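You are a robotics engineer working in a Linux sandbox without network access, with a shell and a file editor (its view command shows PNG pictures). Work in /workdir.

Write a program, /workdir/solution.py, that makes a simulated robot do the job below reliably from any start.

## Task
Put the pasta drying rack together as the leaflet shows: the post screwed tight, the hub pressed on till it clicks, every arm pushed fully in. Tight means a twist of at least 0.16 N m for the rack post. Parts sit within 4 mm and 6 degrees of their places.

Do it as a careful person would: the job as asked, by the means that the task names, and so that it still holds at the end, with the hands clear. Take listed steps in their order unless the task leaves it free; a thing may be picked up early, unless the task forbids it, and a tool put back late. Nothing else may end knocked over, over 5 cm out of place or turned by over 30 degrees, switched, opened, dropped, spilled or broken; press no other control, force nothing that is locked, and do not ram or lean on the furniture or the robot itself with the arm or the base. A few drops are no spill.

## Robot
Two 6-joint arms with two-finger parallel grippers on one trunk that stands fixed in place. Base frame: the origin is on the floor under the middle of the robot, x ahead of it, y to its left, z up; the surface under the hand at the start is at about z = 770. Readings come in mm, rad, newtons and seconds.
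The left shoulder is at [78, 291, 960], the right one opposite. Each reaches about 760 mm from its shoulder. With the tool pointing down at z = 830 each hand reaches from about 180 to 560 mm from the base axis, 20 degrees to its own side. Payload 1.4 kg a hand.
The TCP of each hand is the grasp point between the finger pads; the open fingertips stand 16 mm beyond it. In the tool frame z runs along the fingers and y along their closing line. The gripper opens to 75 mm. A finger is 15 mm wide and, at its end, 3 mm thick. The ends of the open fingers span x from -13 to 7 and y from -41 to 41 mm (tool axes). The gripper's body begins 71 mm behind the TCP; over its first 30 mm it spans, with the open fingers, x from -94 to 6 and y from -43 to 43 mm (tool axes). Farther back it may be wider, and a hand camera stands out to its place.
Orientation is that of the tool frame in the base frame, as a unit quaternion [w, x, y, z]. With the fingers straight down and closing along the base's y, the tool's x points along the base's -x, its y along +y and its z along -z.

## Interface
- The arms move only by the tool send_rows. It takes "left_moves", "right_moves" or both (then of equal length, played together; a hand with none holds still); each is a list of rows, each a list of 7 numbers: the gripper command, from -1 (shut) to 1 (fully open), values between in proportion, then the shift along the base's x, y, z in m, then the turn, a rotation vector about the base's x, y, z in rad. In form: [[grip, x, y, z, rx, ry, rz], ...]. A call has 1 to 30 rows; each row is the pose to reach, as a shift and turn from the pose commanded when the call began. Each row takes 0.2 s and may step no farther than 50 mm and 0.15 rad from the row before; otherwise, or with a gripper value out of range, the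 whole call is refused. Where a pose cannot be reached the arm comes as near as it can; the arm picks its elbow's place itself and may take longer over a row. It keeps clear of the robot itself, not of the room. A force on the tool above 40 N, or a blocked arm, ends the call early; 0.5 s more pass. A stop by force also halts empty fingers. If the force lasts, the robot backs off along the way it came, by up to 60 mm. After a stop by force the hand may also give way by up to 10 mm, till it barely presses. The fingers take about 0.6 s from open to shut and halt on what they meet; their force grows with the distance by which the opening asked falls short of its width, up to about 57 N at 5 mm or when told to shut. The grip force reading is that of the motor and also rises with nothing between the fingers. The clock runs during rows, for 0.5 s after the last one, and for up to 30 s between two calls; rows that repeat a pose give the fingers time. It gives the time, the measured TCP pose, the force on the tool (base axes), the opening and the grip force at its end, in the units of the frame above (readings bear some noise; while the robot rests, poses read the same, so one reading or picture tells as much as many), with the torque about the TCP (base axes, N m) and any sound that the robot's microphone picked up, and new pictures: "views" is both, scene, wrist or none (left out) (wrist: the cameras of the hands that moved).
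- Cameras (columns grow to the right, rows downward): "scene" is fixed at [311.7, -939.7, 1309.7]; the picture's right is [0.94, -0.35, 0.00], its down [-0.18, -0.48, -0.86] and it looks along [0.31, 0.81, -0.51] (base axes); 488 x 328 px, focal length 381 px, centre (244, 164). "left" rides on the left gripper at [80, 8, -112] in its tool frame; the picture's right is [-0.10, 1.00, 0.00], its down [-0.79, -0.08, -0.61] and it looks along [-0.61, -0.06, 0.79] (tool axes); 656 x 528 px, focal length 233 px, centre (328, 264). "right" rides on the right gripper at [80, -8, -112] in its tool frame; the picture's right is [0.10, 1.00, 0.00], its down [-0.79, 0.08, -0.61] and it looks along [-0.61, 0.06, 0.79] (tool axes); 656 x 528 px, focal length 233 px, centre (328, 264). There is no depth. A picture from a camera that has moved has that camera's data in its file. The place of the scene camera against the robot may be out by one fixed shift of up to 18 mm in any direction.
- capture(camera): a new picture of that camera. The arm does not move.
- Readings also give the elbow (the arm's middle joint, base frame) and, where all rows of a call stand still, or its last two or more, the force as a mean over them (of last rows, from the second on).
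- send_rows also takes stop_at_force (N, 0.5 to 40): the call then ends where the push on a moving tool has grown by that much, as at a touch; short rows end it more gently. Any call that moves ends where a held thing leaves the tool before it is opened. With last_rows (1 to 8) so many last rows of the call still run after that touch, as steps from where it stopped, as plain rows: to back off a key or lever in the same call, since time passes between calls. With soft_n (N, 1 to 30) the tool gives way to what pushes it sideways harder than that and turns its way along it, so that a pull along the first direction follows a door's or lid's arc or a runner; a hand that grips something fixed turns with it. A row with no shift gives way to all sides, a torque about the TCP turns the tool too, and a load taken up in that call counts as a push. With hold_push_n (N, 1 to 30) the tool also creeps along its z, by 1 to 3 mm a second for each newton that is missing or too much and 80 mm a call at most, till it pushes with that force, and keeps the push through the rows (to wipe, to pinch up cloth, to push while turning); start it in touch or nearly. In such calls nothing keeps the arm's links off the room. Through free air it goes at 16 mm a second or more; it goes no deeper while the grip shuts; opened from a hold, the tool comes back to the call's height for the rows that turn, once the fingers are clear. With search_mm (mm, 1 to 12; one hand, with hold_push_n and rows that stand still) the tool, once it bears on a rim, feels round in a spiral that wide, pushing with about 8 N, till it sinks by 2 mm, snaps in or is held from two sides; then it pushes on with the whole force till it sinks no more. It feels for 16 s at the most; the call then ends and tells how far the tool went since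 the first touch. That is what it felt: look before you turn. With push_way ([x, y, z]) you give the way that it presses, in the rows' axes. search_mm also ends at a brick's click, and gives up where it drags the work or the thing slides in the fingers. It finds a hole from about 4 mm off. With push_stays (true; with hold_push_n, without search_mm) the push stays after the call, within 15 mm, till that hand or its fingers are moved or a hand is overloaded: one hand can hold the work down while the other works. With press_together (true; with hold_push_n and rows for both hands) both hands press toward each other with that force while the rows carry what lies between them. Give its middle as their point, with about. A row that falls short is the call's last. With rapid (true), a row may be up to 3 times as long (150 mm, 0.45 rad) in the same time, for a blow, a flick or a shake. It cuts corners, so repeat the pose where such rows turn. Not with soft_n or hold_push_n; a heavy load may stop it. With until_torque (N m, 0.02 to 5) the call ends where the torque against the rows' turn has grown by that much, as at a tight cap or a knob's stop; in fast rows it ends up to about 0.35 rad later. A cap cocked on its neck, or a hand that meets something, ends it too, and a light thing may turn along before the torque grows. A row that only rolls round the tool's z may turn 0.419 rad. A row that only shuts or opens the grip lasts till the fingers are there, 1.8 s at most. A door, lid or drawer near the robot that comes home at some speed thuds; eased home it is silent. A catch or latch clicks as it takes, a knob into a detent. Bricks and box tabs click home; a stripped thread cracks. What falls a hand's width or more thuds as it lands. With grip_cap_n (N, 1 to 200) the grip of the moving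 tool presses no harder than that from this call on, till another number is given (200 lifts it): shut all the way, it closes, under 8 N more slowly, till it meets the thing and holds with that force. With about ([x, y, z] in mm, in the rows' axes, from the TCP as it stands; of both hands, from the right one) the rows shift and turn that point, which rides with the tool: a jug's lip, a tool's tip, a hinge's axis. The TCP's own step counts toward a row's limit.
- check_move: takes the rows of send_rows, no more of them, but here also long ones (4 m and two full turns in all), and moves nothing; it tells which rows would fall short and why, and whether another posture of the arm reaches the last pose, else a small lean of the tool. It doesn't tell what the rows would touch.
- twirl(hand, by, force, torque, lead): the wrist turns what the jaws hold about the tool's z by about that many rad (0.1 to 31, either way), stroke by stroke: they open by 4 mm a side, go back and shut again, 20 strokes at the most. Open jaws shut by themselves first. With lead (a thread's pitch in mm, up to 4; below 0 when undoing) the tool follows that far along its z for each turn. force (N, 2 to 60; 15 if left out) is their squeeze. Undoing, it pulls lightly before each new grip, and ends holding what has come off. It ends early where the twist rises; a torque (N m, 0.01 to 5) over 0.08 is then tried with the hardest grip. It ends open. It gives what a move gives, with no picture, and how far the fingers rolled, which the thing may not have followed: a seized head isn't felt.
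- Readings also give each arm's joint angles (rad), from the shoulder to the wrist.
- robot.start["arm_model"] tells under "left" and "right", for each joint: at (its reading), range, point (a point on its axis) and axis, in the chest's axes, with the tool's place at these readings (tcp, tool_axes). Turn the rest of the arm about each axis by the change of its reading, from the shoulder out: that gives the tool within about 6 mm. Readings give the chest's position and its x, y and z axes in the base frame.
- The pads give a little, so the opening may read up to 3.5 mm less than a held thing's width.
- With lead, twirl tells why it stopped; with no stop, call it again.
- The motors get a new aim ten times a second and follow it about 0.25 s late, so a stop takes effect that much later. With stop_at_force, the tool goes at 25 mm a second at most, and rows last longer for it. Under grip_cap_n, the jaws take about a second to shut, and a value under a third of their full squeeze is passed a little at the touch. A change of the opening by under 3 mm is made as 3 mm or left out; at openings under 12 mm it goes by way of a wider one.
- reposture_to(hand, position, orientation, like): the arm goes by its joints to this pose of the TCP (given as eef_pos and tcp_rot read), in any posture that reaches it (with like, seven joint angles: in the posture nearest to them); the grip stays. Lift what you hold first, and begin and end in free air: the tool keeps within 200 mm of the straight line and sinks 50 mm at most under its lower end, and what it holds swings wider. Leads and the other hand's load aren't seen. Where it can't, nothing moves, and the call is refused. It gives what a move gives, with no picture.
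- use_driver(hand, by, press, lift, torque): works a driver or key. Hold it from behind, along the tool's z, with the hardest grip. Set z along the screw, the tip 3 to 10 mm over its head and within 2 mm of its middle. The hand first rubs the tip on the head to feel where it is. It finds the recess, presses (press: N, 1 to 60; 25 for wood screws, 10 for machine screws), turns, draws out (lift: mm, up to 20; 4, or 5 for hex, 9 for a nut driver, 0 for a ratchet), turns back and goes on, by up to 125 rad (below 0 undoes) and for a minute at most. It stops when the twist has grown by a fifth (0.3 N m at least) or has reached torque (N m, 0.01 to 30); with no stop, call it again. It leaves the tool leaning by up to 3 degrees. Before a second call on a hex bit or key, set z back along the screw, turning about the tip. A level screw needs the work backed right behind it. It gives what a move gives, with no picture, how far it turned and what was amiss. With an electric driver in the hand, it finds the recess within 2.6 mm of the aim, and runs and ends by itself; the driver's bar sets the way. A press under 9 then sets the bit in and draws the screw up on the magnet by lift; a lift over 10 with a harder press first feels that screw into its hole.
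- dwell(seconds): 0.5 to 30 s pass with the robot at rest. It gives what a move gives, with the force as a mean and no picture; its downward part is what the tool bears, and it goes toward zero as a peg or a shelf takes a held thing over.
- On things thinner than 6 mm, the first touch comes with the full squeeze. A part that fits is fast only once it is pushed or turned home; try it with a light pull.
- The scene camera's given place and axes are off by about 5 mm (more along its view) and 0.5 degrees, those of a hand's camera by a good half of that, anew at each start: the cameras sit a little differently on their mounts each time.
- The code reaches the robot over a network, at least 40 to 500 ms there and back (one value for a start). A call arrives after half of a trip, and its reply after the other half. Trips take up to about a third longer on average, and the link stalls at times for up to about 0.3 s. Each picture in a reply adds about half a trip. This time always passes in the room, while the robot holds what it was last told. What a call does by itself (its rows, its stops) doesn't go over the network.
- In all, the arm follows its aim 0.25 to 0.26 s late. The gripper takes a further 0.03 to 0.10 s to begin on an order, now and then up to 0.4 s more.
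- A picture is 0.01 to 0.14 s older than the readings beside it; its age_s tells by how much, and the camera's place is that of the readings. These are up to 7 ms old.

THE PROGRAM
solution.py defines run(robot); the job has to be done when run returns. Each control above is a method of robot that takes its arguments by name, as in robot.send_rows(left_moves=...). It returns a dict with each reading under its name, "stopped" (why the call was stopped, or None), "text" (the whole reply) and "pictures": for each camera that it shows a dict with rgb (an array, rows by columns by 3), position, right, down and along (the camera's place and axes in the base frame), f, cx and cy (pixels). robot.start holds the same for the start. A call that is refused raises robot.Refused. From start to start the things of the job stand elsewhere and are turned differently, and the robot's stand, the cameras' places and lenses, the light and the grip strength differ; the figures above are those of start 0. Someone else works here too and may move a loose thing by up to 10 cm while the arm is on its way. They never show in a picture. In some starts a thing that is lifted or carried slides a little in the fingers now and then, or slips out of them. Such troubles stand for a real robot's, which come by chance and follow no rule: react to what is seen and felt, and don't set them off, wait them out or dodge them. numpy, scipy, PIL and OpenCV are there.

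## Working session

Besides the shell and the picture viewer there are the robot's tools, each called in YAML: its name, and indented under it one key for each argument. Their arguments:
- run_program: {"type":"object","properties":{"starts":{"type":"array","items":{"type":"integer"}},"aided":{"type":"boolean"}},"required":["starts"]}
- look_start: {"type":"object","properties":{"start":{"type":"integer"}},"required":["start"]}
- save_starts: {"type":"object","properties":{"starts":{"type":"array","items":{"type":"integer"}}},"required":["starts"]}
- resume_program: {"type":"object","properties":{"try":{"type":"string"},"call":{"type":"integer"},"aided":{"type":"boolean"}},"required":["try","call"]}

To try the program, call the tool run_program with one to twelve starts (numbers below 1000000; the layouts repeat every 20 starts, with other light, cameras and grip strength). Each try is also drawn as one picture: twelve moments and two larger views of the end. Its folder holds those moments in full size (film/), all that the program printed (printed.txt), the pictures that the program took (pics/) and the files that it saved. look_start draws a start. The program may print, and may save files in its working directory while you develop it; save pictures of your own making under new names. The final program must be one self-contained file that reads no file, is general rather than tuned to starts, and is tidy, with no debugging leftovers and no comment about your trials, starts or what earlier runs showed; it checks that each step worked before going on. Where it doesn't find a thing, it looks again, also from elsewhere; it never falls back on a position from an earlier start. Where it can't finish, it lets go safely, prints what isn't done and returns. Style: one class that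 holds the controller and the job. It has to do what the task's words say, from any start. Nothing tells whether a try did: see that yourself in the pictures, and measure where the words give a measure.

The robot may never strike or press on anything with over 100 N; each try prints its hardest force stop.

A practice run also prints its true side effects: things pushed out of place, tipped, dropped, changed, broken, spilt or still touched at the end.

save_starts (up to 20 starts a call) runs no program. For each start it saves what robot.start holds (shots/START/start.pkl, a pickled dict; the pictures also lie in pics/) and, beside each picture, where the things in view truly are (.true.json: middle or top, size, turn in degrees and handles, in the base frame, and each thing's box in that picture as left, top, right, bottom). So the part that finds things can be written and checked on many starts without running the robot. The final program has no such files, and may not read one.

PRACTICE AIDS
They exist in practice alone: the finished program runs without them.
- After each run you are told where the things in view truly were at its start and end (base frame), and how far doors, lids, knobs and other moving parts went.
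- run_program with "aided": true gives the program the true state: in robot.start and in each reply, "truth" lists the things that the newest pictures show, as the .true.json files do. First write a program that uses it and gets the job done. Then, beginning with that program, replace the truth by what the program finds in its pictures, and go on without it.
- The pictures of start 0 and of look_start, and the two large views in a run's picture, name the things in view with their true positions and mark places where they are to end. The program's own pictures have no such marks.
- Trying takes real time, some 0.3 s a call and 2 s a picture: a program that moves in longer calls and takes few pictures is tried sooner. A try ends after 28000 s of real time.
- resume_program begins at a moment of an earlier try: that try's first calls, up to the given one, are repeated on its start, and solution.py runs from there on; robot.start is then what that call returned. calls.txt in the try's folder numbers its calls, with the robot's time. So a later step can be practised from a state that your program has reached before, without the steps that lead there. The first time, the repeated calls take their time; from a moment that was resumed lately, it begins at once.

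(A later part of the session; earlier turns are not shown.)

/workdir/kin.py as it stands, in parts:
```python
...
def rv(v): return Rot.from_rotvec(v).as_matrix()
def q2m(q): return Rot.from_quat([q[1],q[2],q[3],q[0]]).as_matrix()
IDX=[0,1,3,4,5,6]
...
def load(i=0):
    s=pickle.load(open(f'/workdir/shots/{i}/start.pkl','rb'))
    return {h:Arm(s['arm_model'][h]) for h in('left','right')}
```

View /workdir/tmp/a.png

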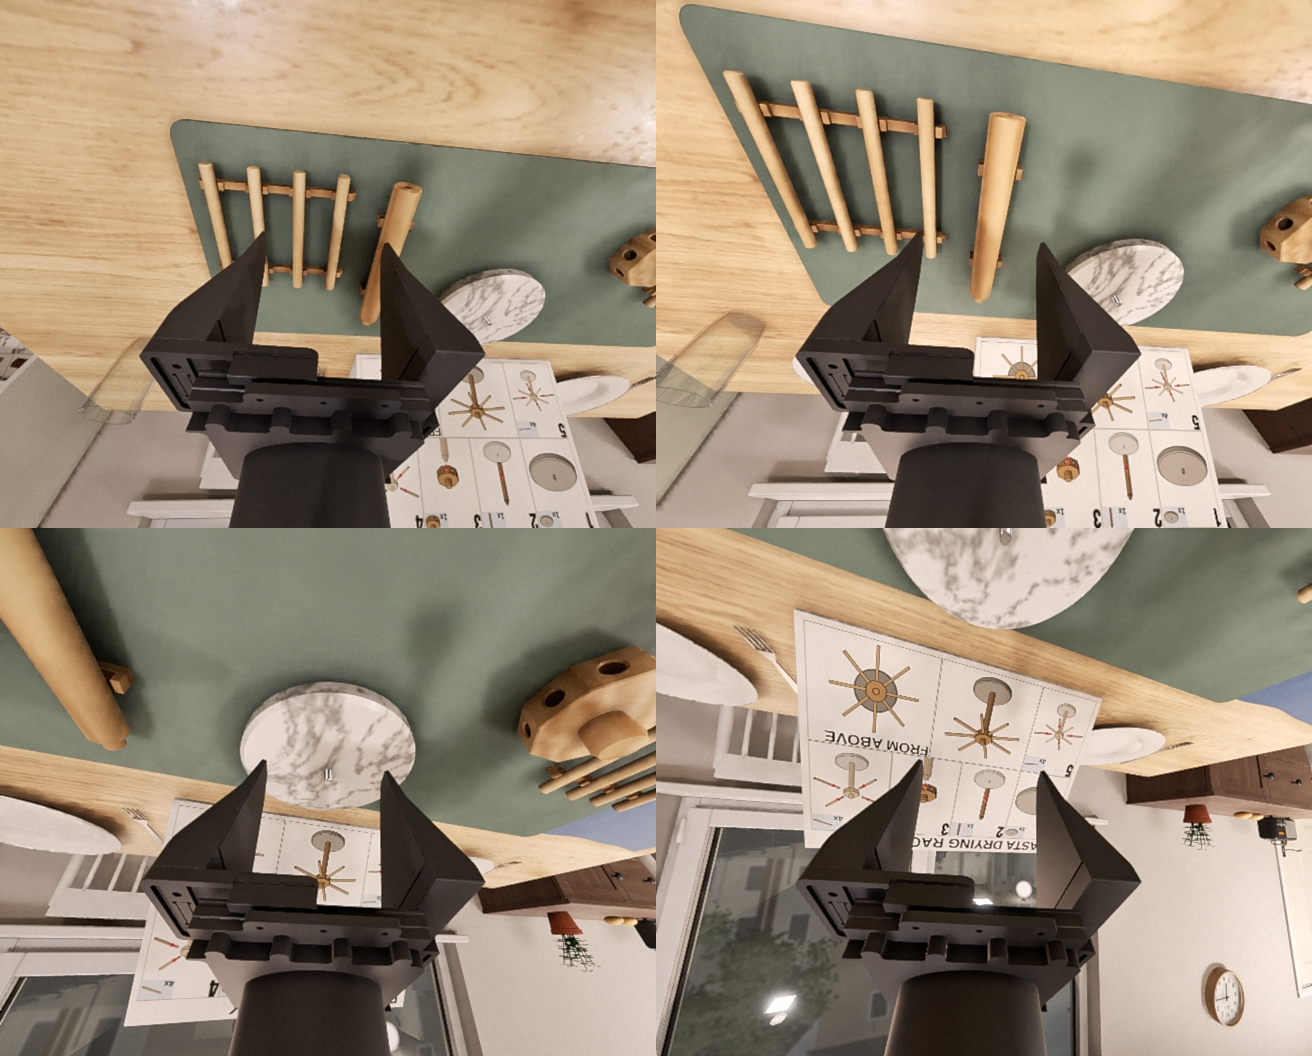

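View /workdir/tmp/b.png

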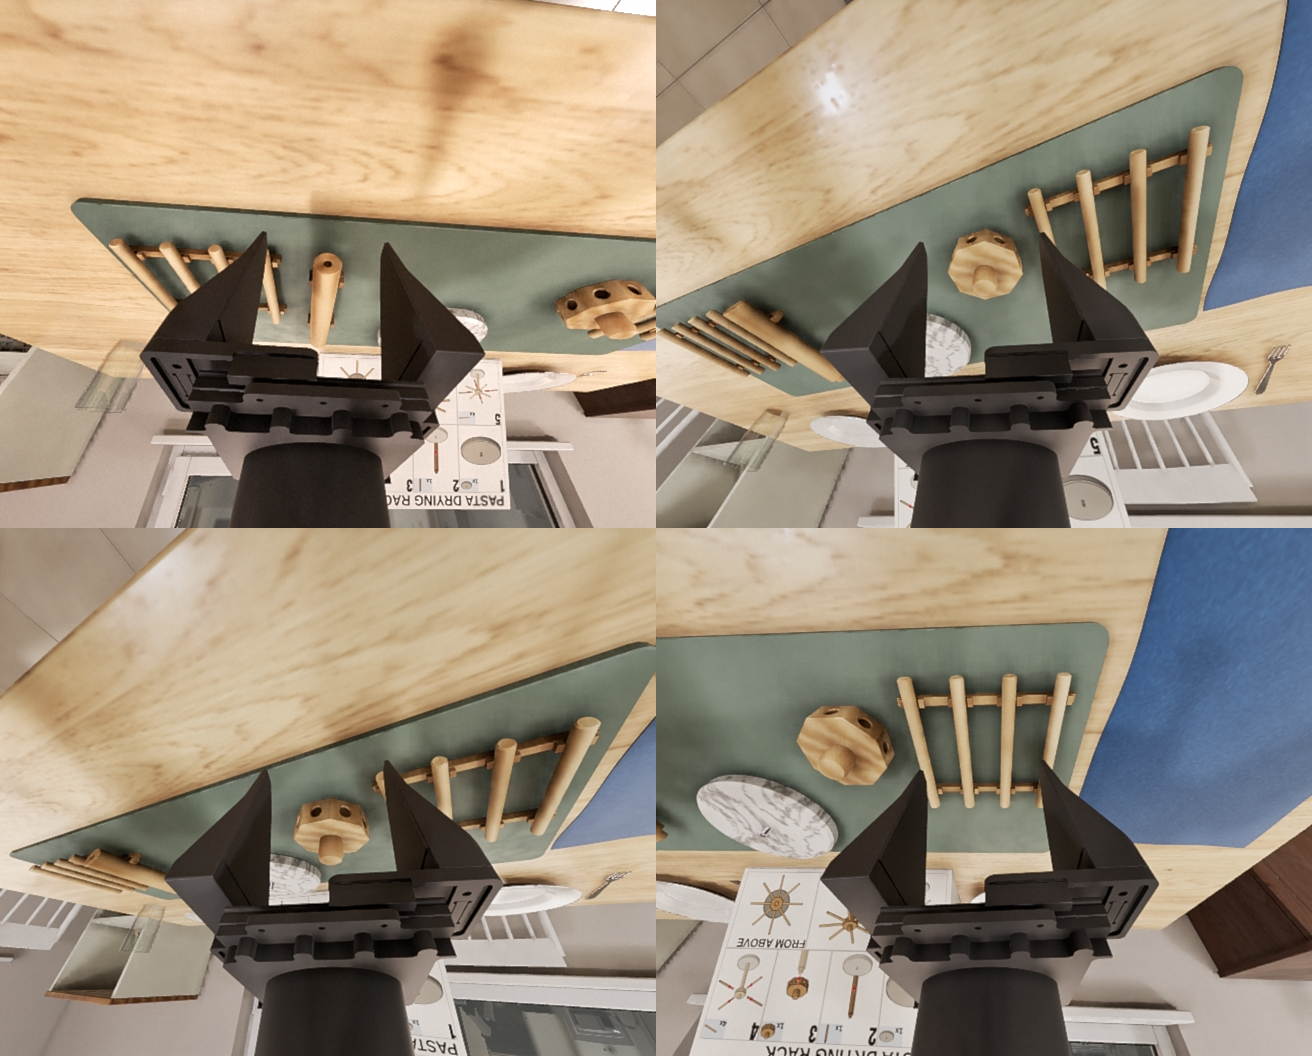

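```bash
cd /workdir; cat > z.py <<'E'
#!/usr/bin/env python3
# z.py out.png file[:x0,y0,x1,y1[:scale]] ... : tiles crops in rows of at most 1400 px
import sys
from PIL import Image
ims=[]
for a in sys.argv[2:]:
    p=a.split(':'); im=Image.open(p[0]).convert('RGB')
    if len(p)>1 and p[1]: im=im.crop(tuple(map(int,p[1].split(','))))
    if len(p)>2: s=float(p[2]); im=im.resize((int(im.width*s),int(im.height*s)),Image.BICUBIC)
    ims.append(im)
x=y=h=W=0;pos=[]
for im in ims:
    if x+im.width>1400 and x: x=0;y+=h;h=0
    pos.append((x,y));x+=im.width;h=max(h,im.height);W=max(W,x)
o=Image.new('RGB',(W,y+h))
for im,p in zip(ims,pos):o.paste(im,p)
o.save(sys.argv[1])
E
chmod +x z.py; P=runs/002_start0/pics; ./z.py tmp/a.png $P/006_right.png:506,90,656,270:3 $P/006_right.png:230,140,430,300:3 $P/010_right.png:295,235,365,305:5 $P/003_right.png:190,70,390,200:3.5 $P/017_left.png:130,160,250,270:5
```

```text
(no output)
```

View /workdir/tmp/a.png

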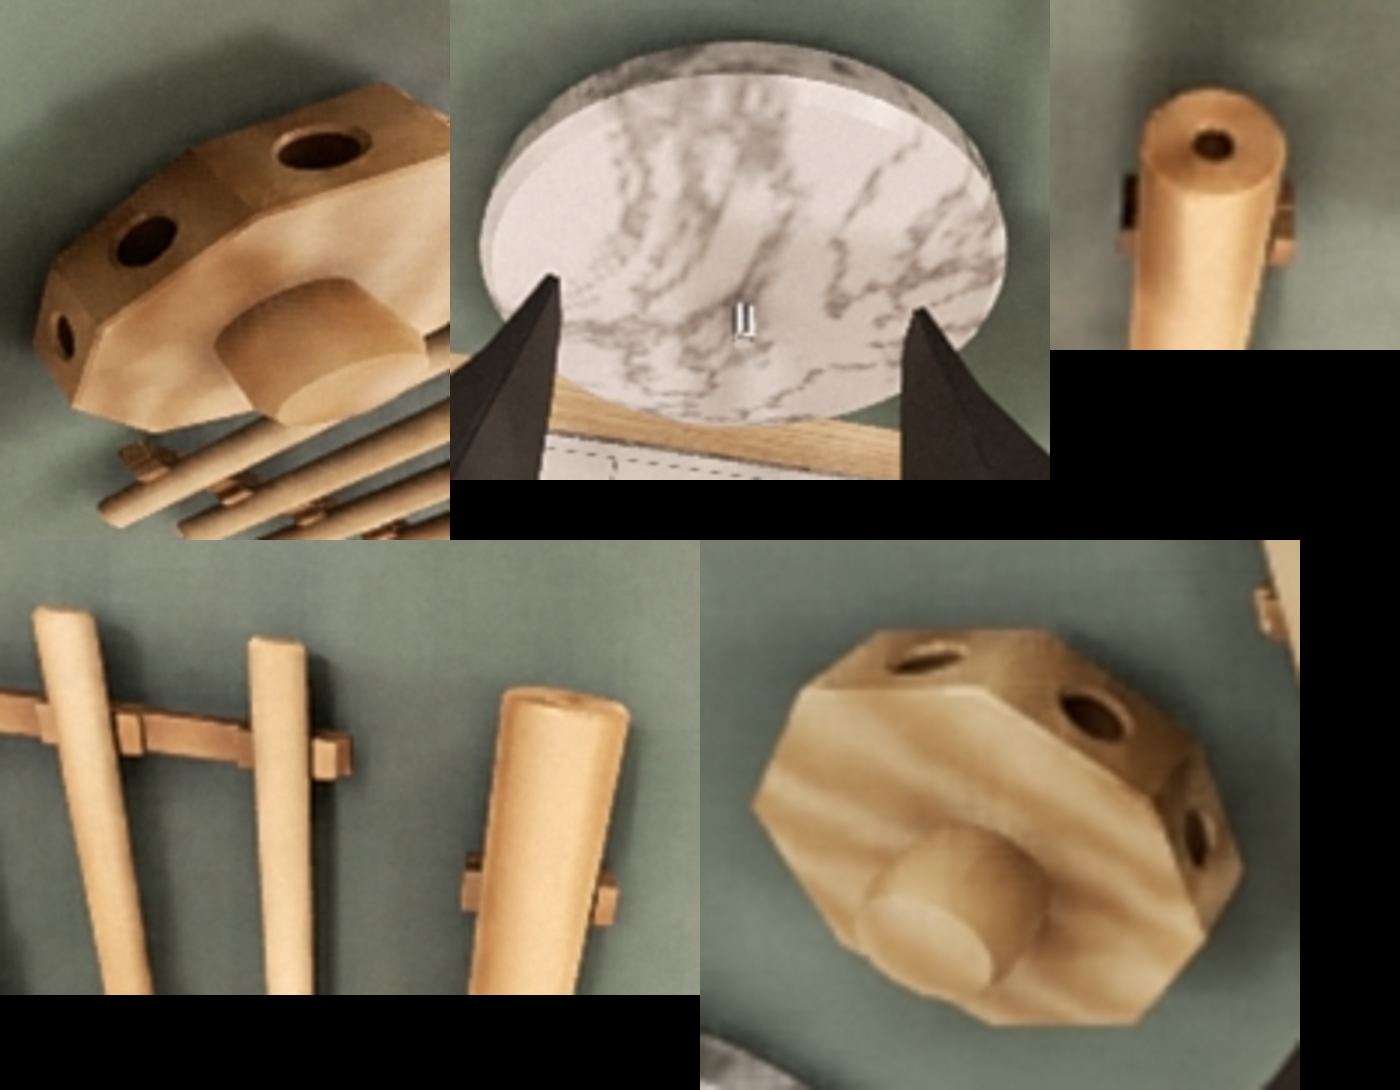

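```bash
cd /workdir; cat > dev.py <<'E'
import numpy as np, os, pickle, sys, time
from scipy.spatial.transform import Rotation as Rot
from kin import *
np.set_printoptions(precision=2,suppress=True,linewidth=200)
def lg(R): return Rot.from_matrix(R).as_rotvec()
DOWN=np.diag([-1.,1,-1])
def ori(yaw,pitch,roll=0):
    return rv([0,0,np.radians(yaw)])@rv([0,np.radians(pitch-90),0])@DOWN@rv([0,0,np.radians(roll)])
class B:
    def __init__(s,r,cmd=None):
        s.r=r; s.o=r.start; s.cmd={h:s.pose(h) for h in('left','right')}; s.g={h:(1 if s.o[h+'_finger_gap']>60 else -1) for h in('left','right')}; s.n=0
        s.arm=load(0); s.log=[]
    def pose(s,h): return np.array(s.o[h+'_eef_pos']),q2m(s.o[h+'_tcp_rot'])
    def q(s,h): return np.array(s.o[h+'_joint angles'])[IDX]
    def truth(s,name):
        return [t for t in s.o.get('truth',[]) if t['name']==name]
    def rec(s,h,tag=''):
        pp,RR=s.pose(h); p,R=s.cmd[h]
        std=('t:','left_','right_','chest','left joints','right joints')
        extra=[l for l in s.o['text'].split('\n') if not l.startswith(std)]
        print(s.n,tag,h[0],'t',s.o['t'],'p',pp,'err',pp-p,np.degrees(lg(RR@R.T)),'F',s.o[h+'_wrist_force'],s.o[h+'_ft_torque'],'gap',s.o[h+'_finger_gap'],s.o['stopped'],extra)
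        if s.o.get('pictures'):
            pickle.dump(s.o,open(f'o{s.n:03d}.pkl','wb'))
        s.log.append({k:v for k,v in s.o.items() if k!='pictures'}|{'cmd':dict(s.cmd),'hand':h}); pickle.dump(s.log,open('log.pkl','wb'))
        s.n+=1
    def go(s,h,p,R,step=30,hold=0,tag='',**k):
        p0,R0=s.cmd[h]; d=np.array(p)-p0; w=lg(R@R0.T)
        n=int(max(np.linalg.norm(d)/step,np.linalg.norm(w)/0.12))+1
        rows=[[s.g[h],*(d*i/n/1000),*(w*i/n)] for i in range(1,n+1)]
        rows+=rows[-1:]*hold
        s.o=s.r.send_rows(**{h+'_moves':rows},**k); s.cmd[h]=(np.array(p,float),R)
        s.rec(h,tag)
    def by(s,h,d,w=(0,0,0),**k):
        p,R=s.cmd[h]; s.go(h,p+np.array(d),rv(np.array(w,float))@R,**k)
    def grip(s,h,g,**k):
        s.g[h]=g; s.o=s.r.send_rows(**{h+'_moves':[[g,0,0,0,0,0,0]]},**k); s.rec(h,'grip')
    def servo(s,h,p,R,n=2,**k):
        for i in range(n+1):
            pp,RR=s.pose(h); c,C=s.cmd[h]
            if i==0: s.go(h,p,R,**(k if n==0 else {}))
            else: s.go(h,c+np.array(p)-pp,R@RR.T@C,**(k if i==n else {}))
    def show(s,*names):
        for n in names:
            for t in s.truth(n): print('     ',n,t['centre'],t['yaw'],t['tilt'],t['foot_top_z'])
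E
cat > solution.py <<'E'
import sys; sys.path.insert(0,'/workdir')
from dev import *
def run(robot):
    b=B(robot)
    b.g['right']=-1
    b.go('right',[400,-300,900],ori(10,80))
    b.go('right',[510,-160,850],ori(15,70))
    b.servo('right',[525,-160,803],ori(15,70),views='both'); b.show('pasta rack foot')
    for i in range(12):
        b.by('right',[5,1,0],views='scene',hold=2); b.show('pasta rack foot','green work board')
    b.by('right',[-60,-12,0])
    b.by('right',[0,0,80],views='both')
E
```

```text
(no output)
```

run_program:
  starts: [0]
  aided: true

```text
start 0: the program ran to its end; ended at 29 s after 19 calls; force stops 0; side effects: none; picture: runs/003_start0/film.png
truly, at the start (base frame, mm): rack arm middle [520.0, 109.0, 793.0], turned -90.0 degrees; rack arm middle [520.0, -391.0, 793.0], turned -90.0 degrees; rack arm middle [520.0, 154.0, 793.0], turned -90.0 degrees; rack arm middle [520.0, -436.0, 793.0], turned -90.0 degrees; rack arm middle [520.0, 199.0, 793.0], turned -90.0 degrees; rack arm middle [520.0, -481.0, 793.0], turned -90.0 degrees; rack arm middle [520.0, 244.0, 793.0], turned -90.0 degrees; rack arm middle [520.0, -526.0, 793.0], turned -90.0 degrees; rack post middle [553.0, -327.0, 801.0], turned -90.0 degrees; rack hub middle [510.0, 32.0, 806.0], turned -90.0 degrees
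truly, at the end (base frame, mm): rack arm middle [520.0, 109.0, 793.0], turned -90.0 degrees; rack arm middle [520.0, -391.0, 793.0], turned -90.0 degrees; rack arm middle [520.0, 154.0, 793.0], turned -90.0 degrees; rack arm middle [520.0, -436.0, 793.0], turned -90.0 degrees; rack arm middle [520.0, 199.0, 793.0], turned -90.0 degrees; rack arm middle [520.0, -481.0, 793.0], turned -90.0 degrees; rack arm middle [520.0, 244.0, 793.0], turned -90.0 degrees; rack arm middle [520.0, -526.0, 793.0], turned -90.0 degrees; rack post middle [553.0, -327.0, 801.0], turned -90.0 degrees; rack hub middle [510.0, 32.0, 806.0], turned -90.0 degrees; green work board middle [570.0, -140.0, 783.0], turned -90.0 degrees; pasta rack foot middle [639.0, -140.0, 796.0], turned -90.0 degrees; pasta rack leaflet middle [892.0, -106.0, 903.0], turned -90.0 degrees
.0 0 [770.0, 796.0]
9  r t 15.1 p [ 545.6 -155.2  802.2] err [-13.4   2.4   6.1] [-0.18  1.89  1.09] F [-12.0, -1.6, 1.8] [-0.04, -0.1, 0.04] gap 0.0 None []
      pasta rack foot [638.0, -140.0, 796.0] -90.0 0 [779.0, 813.0]
      green work board [570.0, -140.0, 783.0] -90.0 0 [770.0, 796.0]
10  r t 16.6 p [ 545.9 -155.2  802.3] err [-18.1   1.4   6.2] [-0.53  2.9   1.06] F [-11.6, -2.9, 3.1] [-0.02, -0.11, 0.04] gap 0.0 None []
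      pasta rack foot [638.0, -140.0, 796.0] -90.0 0 [779.0, 813.0]
      green work board [570.0, -140.0, 783.0] -90.0 0 [770.0, 796.0]
11  r t 18.1 p [ 546.2 -155.1  802.6] err [-22.8   0.5   6.5] [-0.76  3.8   1.04] F [-13.5, -3.3, 3.1] [-0.01, -0.12, 0.04] gap 0.0 None []
      pasta rack foot [638.0, -140.0, 796.0] -90.0 0 [779.0, 813.0]
      green work board [570.0, -140.0, 783.0] -90.0 0 [770.0, 796.0]
12  r t 19.7 p [ 546.6 -155.   802.9] err [-27.4  -0.4   6.8] [-1.01  4.94  1.01] F [-14.6, -3.4, 3.9] [-0.01, -0.11, 0.02] gap 0.0 None []
      pasta rack foot [638.0, -140.0, 796.0] -90.0 0 [779.0, 813.0]
      green work board [570.0, -140.0, 783.0] -90.0 0 [770.0, 796.0]
13  r t 21.1 p [ 547.  -155.   803.3] err [-32.   -1.4   7.2] [-1.36  5.95  0.98] F [-15.9, -2.9, 4.6] [-0.02, -0.11, 0.05] gap 0.0 None []
      pasta rack foot [638.0, -140.0, 796.0] -90.0 0 [779.0, 813.0]
      green work board [570.0, -140.0, 783.0] -90.0 0 [770.0, 796.0]
14  r t 22.6 p [ 547.5 -154.9  803.6] err [-36.5  -2.3   7.5] [-1.63  7.19  0.97] F [-17.0, -3.5, 5.0] [-0.01, -0.09, 0.04] gap 0.0 None []
      pasta rack foot [638.0, -140.0, 796.0] -90.0 0 [779.0, 813.0]
      green work board [570.0, -140.0, 783.0] -90.0 0 [770.0, 796.0]
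15  r t 24.1 p [ 548.1 -154.7  803.8] err [-40.9  -3.1   7.7] [-1.98  8.19  0.93] F [-18.0, -4.0, 5.1] [0.0, -0.09, 0.0] gap 0.0 None []
      pasta rack foot [638.0, -140.0, 796.0] -90.0 0 [779.0, 813.0]
      green work board [570.0, -140.0, 783.0] -90.0 0 [770.0, 796.0]
16  r t 25.6 p [ 548.6 -154.7  804.1] err [-45.4  -4.1   8. ] [-2.35  9.19  1.01] F [-18.3, -3.2, 5.7] [-0.05, -0.1, -0.01] gap 0.0 None []
      pasta rack foot [638.0, -140.0, 796.0] -90.0 0 [779.0, 813.0]
      green work board [570.0, -140.0, 783.0] -90.0 0 [770.0, 796.0]
17  r t 27.1 p [ 538.1 -157.5  795.6] err [ 4.1  5.1 -0.5] [ 0.59 -0.37  0.96] F [6.8, 2.0, 1.9] [0.03, 0.04, 0.06] gap 0.0 None []
18  r t 28.5 p [ 536.6 -158.7  863.7] err [  2.6   3.9 -12.4] [ 0.45 -0.13  0.93] F [0.1, 0.8, -1.9] [0.08, -0.04, 0.05] gap 0.0 None []
```

```bash
cd /workdir; cat > an1.py <<'E'
from dev import *
L=pickle.load(open(sys.argv[1]+'/log.pkl','rb')); A=load(0)
for o in L:
    h=o['hand'];a=A[h];q=np.array(o[h+'_joint angles'])[IDX]
    qc,e=a.ik(*o['cmd'][h],q)
    p,R,P,X=a.fk(q,True)
    J=np.r_[np.cross(X,p-P).T/1000,X.T]
    tau=J.T@np.r_[o[h+'_wrist_force'],o[h+'_ft_torque']]
    print('dq(deg)',np.degrees(q-qc),'tau',tau,'fk err',p-o[h+'_eef_pos'],np.degrees(lg(R@q2m(o[h+'_tcp_rot']).T)))
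E
python3 an1.py runs/003_start0; head -8 runs/003_start0/printed.txt; ./z.py tmp/a.png runs/003_start0/pics/*_right.png
```

```text
dq(deg) [-0.13 -1.22 -0.48  1.51  0.75 -0.98] tau [ 0.04 -0.39 -0.28  0.09  0.08 -0.05] fk err [-0.42 -0.   -0.57] [ 0.   -0.    0.08]
dq(deg) [-0.18 -1.36  1.36  0.87 -0.79 -0.9 ] tau [ 0.28  1.06  2.45  1.82 -0.12 -0.06] fk err [-0.01 -0.18  0.52] [ 0.08 -0.09  0.03]
dq(deg) [ 0.25 -1.08  1.27  2.12 -0.32 -0.22] tau [-0.32  1.31  2.45  1.71  0.07 -0.04] fk err [ 0.13 -0.08 -0.34] [ 0.03 -0.   -0.05]
dq(deg) [ 0.46 -1.57  0.96  1.64 -0.62 -0.48] tau [ 0.05  0.83  2.16  1.68 -0.03 -0.02] fk err [-0.42  0.21  0.05] [0.01 0.03 0.04]
dq(deg) [ 0.62 -1.68  0.57  0.76 -0.54 -0.58] tau [ 0.45  0.8   1.78  1.3  -0.15  0.01] fk err [-0.34  0.16 -0.  ] [-0.13  0.01  0.05]
dq(deg) [ 0.56 -1.61  1.46 -0.21 -0.52 -0.53] tau [ 0.11  0.55  2.33  1.88 -0.08 -0.05] fk err [ 0.15 -0.39  0.13] [-0.01  0.03 -0.04]
dq(deg) [ 0.61 -1.62  1.33 -0.92 -0.5  -0.48] tau [ 0.03  1.89  3.27  2.18 -0.07 -0.04] fk err [-0.07  0.42  0.1 ] [-0.   -0.01  0.05]
dq(deg) [ 0.43 -1.5   1.33 -0.18 -0.49 -0.43] tau [-0.32  1.22  2.93  2.19  0.08 -0.11] fk err [ 0.4  -0.61  0.44] [ 0.07 -0.08 -0.03]
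dq(deg) [ 0.49 -1.64  1.58  0.86 -0.47 -0.38] tau [ 0.68  0.85  2.92  2.43 -0.18 -0.01] fk err [-0.19 -0.56 -0.19] [-0.03  0.1  -0.  ]
dq(deg) [ 0.54 -1.71  1.35  2.24 -0.45 -0.34] tau [ 1.    0.92  3.22  2.74 -0.26  0.01] fk err [ 0.11 -0.23  0.38] [-0.05  0.   -0.09]
dq(deg) [ 0.58 -2.    1.8   3.06 -0.43 -0.29] tau [ 0.31  0.27  2.8   2.69 -0.05 -0.04] fk err [-0.1  -0.2   0.23] [ 0.02 -0.06 -0.06]
dq(deg) [ 0.63 -2.12  1.8   4.16 -0.42 -0.25] tau [ 0.39  0.55  3.33  3.17 -0.08 -0.04] fk err [ 0.51 -0.03  0.51] [-0.02 -0.03 -0.04]
dq(deg) [ 0.68 -2.26  1.88  5.36 -0.4  -0.2 ] tau [ 0.48  0.34  3.39  3.44 -0.11 -0.01] fk err [ 0.22 -0.09  0.54] [-0.09 -0.07 -0.01]
dq(deg) [ 0.72 -2.35  2.13  6.35 -0.38 -0.16] tau [ 0.94  0.18  3.48  3.72 -0.25 -0.  ] fk err [-0.16 -0.09 -0.42] [-0.06  0.02  0.02]
dq(deg) [ 0.77 -2.32  1.9   7.75 -0.48 -0.12] tau [ 0.81  0.18  3.65  4.06 -0.22 -0.  ] fk err [-0.33  0.26 -0.18] [-0.02 -0.03  0.06]
dq(deg) [ 0.76 -2.36  1.82  8.95 -0.47 -0.08] tau [ 0.66  0.29  3.83  4.36 -0.19  0.03] fk err [-0.13 -0.23  0.23] [0.03 0.01 0.03]
dq(deg) [ 0.8  -2.51  1.97  9.93 -0.45 -0.04] tau [ 1.09 -0.01  3.56  4.4  -0.28  0.07] fk err [0.21 0.02 0.58] [ 0.13 -0.05 -0.06]
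dq(deg) [ 0.22  0.78 -1.26 -0.05 -0.66 -0.46] tau [ 0.05 -2.04 -2.89 -1.76 -0.06 -0.03] fk err [ 0.12 -0.25  0.17] [-0.01 -0.01 -0.08]
dq(deg) [ 0.22  1.17  0.83 -2.35 -0.66 -0.58] tau [ 0.42  0.81  0.41 -0.05 -0.2   0.01] fk err [0.21 0.44 0.31] [ 0.04 -0.08  0.06]
0  r t 2.3 p [ 397.9 -303.7  909.5] err [-2.1 -3.7  9.5] [-0.91 -0.22  0.63] F [0.0, 0.0, 1.5] [-0.08, 0.09, 0.04] gap 0.0 None []
1  r t 4.5 p [ 501.8 -162.2  852.8] err [-8.2 -2.2  2.8] [0.09 1.07 0.91] F [-6.9, -1.7, -0.5] [0.0, 0.09, 0.08] gap 0.0 None []
2  r t 5.6 p [ 511.1 -161.1  804.7] err [-13.9  -1.1   1.7] [-0.49  2.28  0.61] F [-6.1, -2.6, -0.4] [0.01, 0.11, 0.01] gap 0.0 None []
3  r t 6.6 p [ 529.9 -156.3  808.2] err [-9.   2.6  6.9] [0.08 1.07 1.1 ] F [-6.4, -1.9, 0.6] [-0.02, 0.1, 0.02] gap 0.0 None []
4  r t 7.5 p [ 530.7 -157.1  806.6] err [-3.3  5.5 10.5] [ 0.51 -0.26  1.3 ] F [-5.3, -0.7, 0.1] [-0.01, 0.04, 0.02] gap 0.0 None []
      pasta rack foot [638.0, -140.0, 796.0] -90.0 0 [779.0, 813.0]
5  r t 9.2 p [ 534.1 -156.4  802.4] err [-4.9  5.2  6.3] [ 0.4  -0.27  1.28] F [-8.0, -2.3, 1.5] [0.05, -0.03, 0.06] gap 0.0 None []
      pasta rack foot [638.0, -140.0, 796.0] -90.0 0 [779.0, 813.0]
```

```bash
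cd /workdir
cat > geo.py <<'E'
from types import SimpleNamespace as Record

import cv2
import numpy as np
from scipy.ndimage import gaussian_filter1d, map_coordinates
from scipy.spatial import ConvexHull
from scipy.spatial.transform import Rotation

X, Y, Z = np.eye(3)
DEG = np.pi / 180


# ---------------------------------------------------------------- geometry

def unit(v):
    return v / np.linalg.norm(v, axis=-1, keepdims=True)


def turn(vector):
    return cv2.Rodrigues(np.asarray(vector, float))[0]


def turn_of(matrix):
    return Rotation.from_matrix(matrix[:3, :3]).as_rotvec()


def frame(place=(0, 0, 0), axes=np.eye(3)):
    pose = np.eye(4)
    pose[:3, :3], pose[:3, 3] = axes, place
    return pose


def inverse(pose):
    return frame(-pose[:3, :3].T @ pose[:3, 3], pose[:3, :3].T)


def carry(pose, points):
    return np.asarray(points, float) @ pose[:3, :3].T + pose[:3, 3]


def nudged(pose, step):
    """The pose shifted by step[:3] and turned by step[3:] about its own origin, in the outer axes."""
    return frame(pose[:3, 3] + step[:3], turn(step[3:6]) @ pose[:3, :3])


def step_between(start, end):
    return np.r_[end[:3, 3] - start[:3, 3], turn_of(end[:3, :3] @ start[:3, :3].T)]


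def heading(angle):
    return np.array([np.cos(angle), np.sin(angle), 0.0])


def bearing(vector):
    return np.arctan2(vector[1], vector[0])


def wrap(angle, period=2 * np.pi):
    return (angle + period / 2) % period - period / 2


def rod_frame(place, axis):
    """A frame with its z along the axis; its y is level unless the axis is steep."""
    axis = unit(np.asarray(axis, float))
    y = unit(np.cross(Z, axis)) if abs(axis[2]) < 0.8 else unit(np.cross(axis, X))
    return frame(place, np.column_stack([np.cross(y, axis), y, axis]))


def tool_frame(place, yaw, pitch, roll=0.0):
    """The tool heading along yaw and pitched below the level, with its camera underneath at roll 0."""
    return frame(place, turn(Z * yaw) @ turn(Y * (pitch + np.pi / 2)) @ turn(Z * roll))
E
cat > vis.py <<'E'
from geo import *


# ---------------------------------------------------------------- shapes

def ring(radius, height, count=16, phase=0.0):
    angle = phase + 2 * np.pi * np.arange(count) / count
    return np.column_stack([radius * np.cos(angle), radius * np.sin(angle), np.full(count, float(height))])


def solid(points):
    """The faces of the points' convex hull, as rows (normal, offset)."""
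    return np.unique(ConvexHull(points).equations.round(6), axis=0)


def box(x, y, z):
    return np.array([[a, b, c] for a in x for b in y for c in z], float)


def line_edge(start, end, spacing=3.0):
    count = max(2, int(np.linalg.norm(end - start) / spacing))
    share = (np.arange(count)[:, None] + 0.5) / count
    return np.hstack([start + share * (end - start), np.tile(unit(end - start), (count, 1))])


def round_edge(radius, height, pose=np.eye(4), spacing=3.0):
    points = ring(radius, height, max(16, int(2 * np.pi * radius / spacing)))
    return np.hstack([carry(pose, points), unit(np.cross(Z, points)) @ pose[:3, :3].T])


def turned_shape(*sections):
    """A shape turned about its z axis, from sections (radius, bottom, top)."""
    return Record(sections=list(sections),
                  edges=[round_edge(r, z) for r, low, high in sections for z in (low, high)],
                  solids=[solid(np.vstack([ring(r, low, 32), ring(r, high, 32)])) for r, low, high in sections])


def hub_shape(flat=40.0, height=32.0, knob=13.0, top=55.0, hole=6.8, level=16.0):
    shape = turned_shape((knob, height, top))
    low, high = (ring(flat / np.cos(np.pi / 8), z, 8, np.pi / 8) for z in (0, height))
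    shape.solids.append(solid(np.vstack([low, high])))
    for k in range(8):
        shape.edges += [line_edge(low[k - 1], low[k]), line_edge(high[k - 1], high[k]), line_edge(low[k], high[k]),
                        round_edge(hole, flat, rod_frame(Z * level, heading(k * np.pi / 4)), 2.0)]
    return shape


def edges_seen_from(shape, eye):
    """Points and tangents of the shape's fixed edges and of its outlines as seen from the eye."""
    edges = list(shape.edges)
    away = np.hypot(eye[0], eye[1])
    for radius, low, high in shape.sections:
        if away > radius * 1.05:
            for side in (-1, 1):
                foot = radius * heading(bearing(eye) + side * np.arccos(radius / away))
                edges.append(line_edge(foot + Z * low, foot + Z * high))
    return np.vstack(edges)


def blocked(eye, points, faces, grown=0.0, reach=1.0):
    """Whether the rays from the eye to the points pass through a convex solid."""
    outside = faces[:, :3] @ eye + faces[:, 3] - grown
    rate = (points - eye) @ faces[:, :3].T
    cut = -outside / np.where(np.abs(rate) < 1e-9, 1e-9, rate)
    enter = np.where(rate < 0, cut, 0.0).max(axis=1)
    leave = np.where(rate >= 0, cut, reach).min(axis=1)
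    return np.maximum(enter, 0.0) < np.minimum(leave, reach)


# ---------------------------------------------------------------- pictures

def make_view(picture):
    rgb = picture["rgb"].astype(np.float32)
    axes = Rotation.from_matrix(np.column_stack([picture[k] for k in ("right", "down", "along")])).as_matrix()
    return Record(rgb=rgb, tones=np.log(cv2.GaussianBlur(rgb, (0, 0), 0.6) + 25.0), pose=frame(picture["position"], axes),
                  f=picture["f"], centre=np.array([picture["cx"], picture["cy"]]) - 0.5, k=0.0)


def project(view, points):
    """Pixels of points given in the camera's frame."""
    flat = points[..., :2] / np.maximum(points[..., 2:], 1.0)
    return view.centre + view.f * flat * (1 + view.k * np.sum(flat ** 2, axis=-1, keepdims=True))


def rays(view, pixels):
    flat = (np.asarray(pixels, float) - view.centre) / view.f
    return np.concatenate([flat, np.ones(flat.shape[:-1] + (1,))], axis=-1)


def sample(image, pixels):
    flat = pixels.reshape(1, -1, 2).astype(np.float32)
    parts = [cv2.remap(image, flat[:, k:k + 30000], None, cv2.INTER_CUBIC, borderMode=cv2.BORDER_REPLICATE)[0]
             for k in range(0, flat.shape[1], 30000)]
    return np.concatenate(parts).reshape(pixels.shape[:-1] + image.shape[2:])


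def visible_edges(view, index, bodies, width):
    """Edge points of one body that nothing hides; bodies are (shape, pose in the camera's frame)."""
    shape, pose = bodies[index]
    edges = edges_seen_from(shape, inverse(pose)[:3, 3])
    points = carry(pose, edges[:, :3])
    pixels = project(view, points)
    along = project(view, points + 0.2 * edges[:, 3:] @ pose[:3, :3].T) - pixels
    size = np.array(view.rgb.shape[1::-1])
    keep = (points[:, 2] > 15) & np.all((pixels > 3) & (pixels < size - 4), axis=1) & (np.linalg.norm(along, axis=1) > 0.02)
    for other, (hider, place) in enumerate(bodies):
        back = inverse(place)
        for faces in hider.solids:
            rest = np.flatnonzero(keep)
            keep[rest] = ~blocked(back[:3, 3], carry(back, points[rest]), faces, -0.25 if other == index else 1.0)
    along = unit(along[keep])
    return edges[keep, :3], pixels[keep], np.column_stack([-along[:, 1], along[:, 0]])


def find_edges(view, pixels, normals, width):
    """The offset along each normal to the clearest edge nearby, and how clear it is."""
    offsets = np.arange(-width - 1.5, width + 1.6, 0.5)
    along = normals[:, ::-1] * [1, -1]
    spots = pixels[:, None] + offsets[:, None] * normals[:, None]
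    profile = sum(sample(view.tones, spots + k * along[:, None]) for k in (-1.2, 0, 1.2)) / 3
    slope = profile[:, 2:] - profile[:, :-2]
    grey = slope.mean(axis=2)
    strength = np.sqrt(grey ** 2 + 9 * np.sum((slope - grey[..., None]) ** 2, axis=2))
    before, middle, after = strength[:, :-2], strength[:, 1:-1], strength[:, 2:]
    offsets = offsets[2:-2]
    score = np.where((middle >= before) & (middle > after), middle * np.exp(-(offsets / width) ** 2), 0.0)
    best, rows = score.argmax(axis=1), np.arange(len(pixels))
    before, middle, after = before[rows, best], middle[rows, best], after[rows, best]
    fine = 0.25 * (after - before) / np.maximum(2 * middle - before - after, 1e-6)
    return offsets[best] + np.clip(fine, -0.5, 0.5), np.where(score[rows, best] > 0, middle, 0.0)


def fit(scene, spread, widths=(8, 5, 3, 2, 2), start=None, draw=None):
    """Fits a scene to its pictures' edges.

    scene(x) lists (view, bodies, count): bodies are (shape, pose in that camera's frame), of which the first
    count are measured and the others only hide them. x is expected to be zero within the given spread.
    """
    spread = np.asarray(spread, float)
    x = np.zeros(len(spread)) if start is None else np.array(start, float)
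    for width in widths:
        marks = []
        for shot, (view, bodies, count) in enumerate(scene(x)):
            for index in range(count):
                points, pixels, normals = visible_edges(view, index, bodies, width)
                if len(points):
                    offset, strength = find_edges(view, pixels, normals, width)
                    marks.append((shot, index, points, pixels + offset[:, None] * normals, normals,
                                  np.clip((strength - 0.02) / 0.08, 0, 1)))
        if not marks:
            return Record(x=x, spread=spread, good={}, share={})

        def misses(guess):
            shots = scene(guess)
            return np.concatenate([np.sum((project(shots[shot][0], carry(shots[shot][1][index][1], points)) - found) * normals, axis=1)
                                   for shot, index, points, found, normals, _ in marks])

        clear = np.concatenate([mark[5] for mark in marks])
        miss = misses(x)
        slopes = np.column_stack([(misses(x + 1e-3 * step) - miss) / 1e-3 for step in np.diag(spread)])
        move = np.zeros(len(x))
        for scale in np.geomspace(width, max(0.4, width / 5), 6):
            weight = clear / (1 + ((miss + slopes @ move) / scale) ** 2) ** 2 / (2.5 * scale) ** 2
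            normal = slopes.T @ (slopes * weight[:, None]) + np.eye(len(x))
            move = -np.linalg.solve(normal, slopes.T @ (weight * miss) + x / spread)
        x = x + move * spread
    agree = np.split((np.abs(misses(x)) < 1.0) & (clear > 0.3), np.cumsum([len(mark[5]) for mark in marks])[:-1])
    if draw:
        draw(scene(x), marks, agree)
    return Record(x=x, spread=spread * np.sqrt(np.diag(np.linalg.inv(normal))), rms=float(np.sqrt(np.mean(misses(x)[np.concatenate(agree)] ** 2))),
                  good={mark[:2]: int(a.sum()) for mark, a in zip(marks, agree)},
                  share={mark[:2]: float(a.mean()) for mark, a in zip(marks, agree)})
E
cat > dbg.py <<'E'
from vis import *
import json,pickle
from PIL import Image
np.set_printoptions(precision=2,suppress=True,linewidth=200)
def load_pic(path):
    p=json.load(open(path[:-4]+'.json')); p['rgb']=np.array(Image.open(path).convert('RGB')); return p
def drawer(name,S=2,crop=False):
    def draw(shots,marks,agree):
        for i,(view,bodies,count) in enumerate(shots):
            im=cv2.resize(view.rgb.astype(np.uint8),None,fx=S,fy=S,interpolation=cv2.INTER_CUBIC); al=[]
            for m,a in zip(marks,agree):
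                if m[0]!=i: continue
                uv=project(view,carry(bodies[m[1]][1],m[2])); al.append(uv)
                for p,g in zip(uv,a): cv2.circle(im,tuple(((p+0.5)*S*16-8).astype(int).tolist()),12,(0,0,255) if g else (255,0,0),-1,cv2.LINE_AA,4)
            if crop and al:
                al=np.vstack(al); lo=np.maximum(al.min(0)-20,0)*S; hi=(al.max(0)+20)*S; im=im[int(lo[1]):int(hi[1]),int(lo[0]):int(hi[0])]
            Image.fromarray(im).save(f'{name}_{i}.png')
    return draw
E
cat > t1.py <<'E'
from dbg import *
import glob
ARM=turned_shape((6,-77.5,77.5)); POST=turned_shape((14,0,200),(9,200,215)); FOOT=turned_shape((85,0,16),(3,18,34)); HUB=hub_shape()
GR=Record(solids=[solid(np.vstack([box((-10,7),(s*36,s*41),(16,15)),box((-94,7),(s*36,s*62),(-71,-72))])) for s in (-1,1)]+[solid(box((-94,6),(-50,50),(-71,-200)))])
BOARD=Record(sections=[],solids=[],edges=[line_edge(np.array(a,float),np.array(b,float),8) for a,b in [((410,-540,779),(410,260,779)),((730,-540,779),(730,260,779)),((430,-560,779),(710,-560,779)),((430,280,779),(710,280,779))]])
world=[(ARM,rod_frame([520,y,793],X)) for y in (-526,-481,-436,-391,109,154,199,244)]+[(POST,rod_frame([553-107.5,-327,801],X)),(FOOT,frame([638,-140,779])),(HUB,frame([510,32,779])),(BOARD,np.eye(4))]
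from kin import q2m
if __name__=='__main__':
  for i in range(11):
    o=pickle.load(open(f'runs/002_start0/o{i:03d}.pkl','rb'))
    for h in ('left','right'):
        if h not in o['pictures']: continue
        v=make_view(o['pictures'][h]); tool=frame(o[h+'_eef_pos'],q2m(o[h+'_tcp_rot'])); mount=inverse(tool)@v.pose
        def scene(x):
            c=inverse(nudged(tool,x[:6])@mount)
            return [(v,[(s,c@p) for s,p in world]+[(GR,inverse(mount))],len(world))]
        r=fit(scene,[10,10,10,.06,.06,.06],(20,14,10,8,5,3,2,2),draw=drawer(f'tmp/f{i}'))
        print(i,h,r.x[:3],r.x[3:6]/DEG,r.rms,np.mean(list(r.share.values())),mount[:3,3],turn_of(mount))
E
python3 t1.py
```

```text
0 right [-3.34 -1.61 -1.33] [ 1.11 -2.56 -0.21] 0.44599457792051733 0.8786120670349996 [  79.86   -8.32 -111.09] [-0.54 -0.48  1.41]
1 right [-5.99 -0.31 -0.55] [ 1.3  -1.62 -0.58] 0.49762142367889206 0.8356399919534061 [  79.4    -8.56 -111.35] [-0.53 -0.48  1.41]
2 right [-4.64 -3.1   2.16] [ 1.28 -1.97 -0.08] 0.49576901761179876 0.7551536565341076 [  79.78   -7.94 -111.32] [-0.53 -0.48  1.41]
3 right [-4.54  0.67  1.08] [ 1.37 -0.57  0.3 ] 0.4544447348431026 0.8393480038901803 [  79.68   -8.64 -111.24] [-0.53 -0.48  1.41]
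4 right [-9.56 -4.08 -0.09] [ 0.83  0.78 -0.53] 0.44961209257035456 0.7764148667261648 [  79.8    -8.17 -111.52] [-0.53 -0.48  1.41]
5 right [-3.28  2.41  4.76] [ 1.23 -1.15  0.52] 0.3586257651375322 0.7606085229324666 [  79.93   -8.39 -111.21] [-0.53 -0.48  1.42]
6 right [-0.92  3.85  1.8 ] [ 1.37 -1.27  0.34] 0.4313364127936972 0.8133816412575929 [  79.83   -8.28 -111.47] [-0.53 -0.48  1.41]
7 left [-5.59 -2.76  0.84] [-1.96 -0.89  2.97] 0.46300817265541466 0.8649441315426301 [  79.48    7.55 -111.69] [-0.5  -0.55  1.6 ]
8 left [-5.5   2.67  2.09] [-1.71 -0.37  3.15] 0.4248285925267601 0.8057244803581652 [  79.61    7.61 -111.22] [-0.5  -0.55  1.6 ]
9 left [-3.98  3.75  5.08] [-1.25  1.92  2.12] 0.4410153760023691 0.6255663462537407 [  79.77    7.57 -110.95] [-0.5  -0.55  1.6 ]
10 left [-2.02 -3.85  6.  ] [-1.78 -2.08  1.62] 0.46206888388147344 0.7349790121255688 [  79.67    7.38 -111.4 ] [-0.5  -0.55  1.6 ]
```

```bash
cd /workdir; ./z.py tmp/a.png tmp/f2_0.png:0,0,1312,700 tmp/f10_0.png:0,150,1000,720
```

```text
(no output)
```

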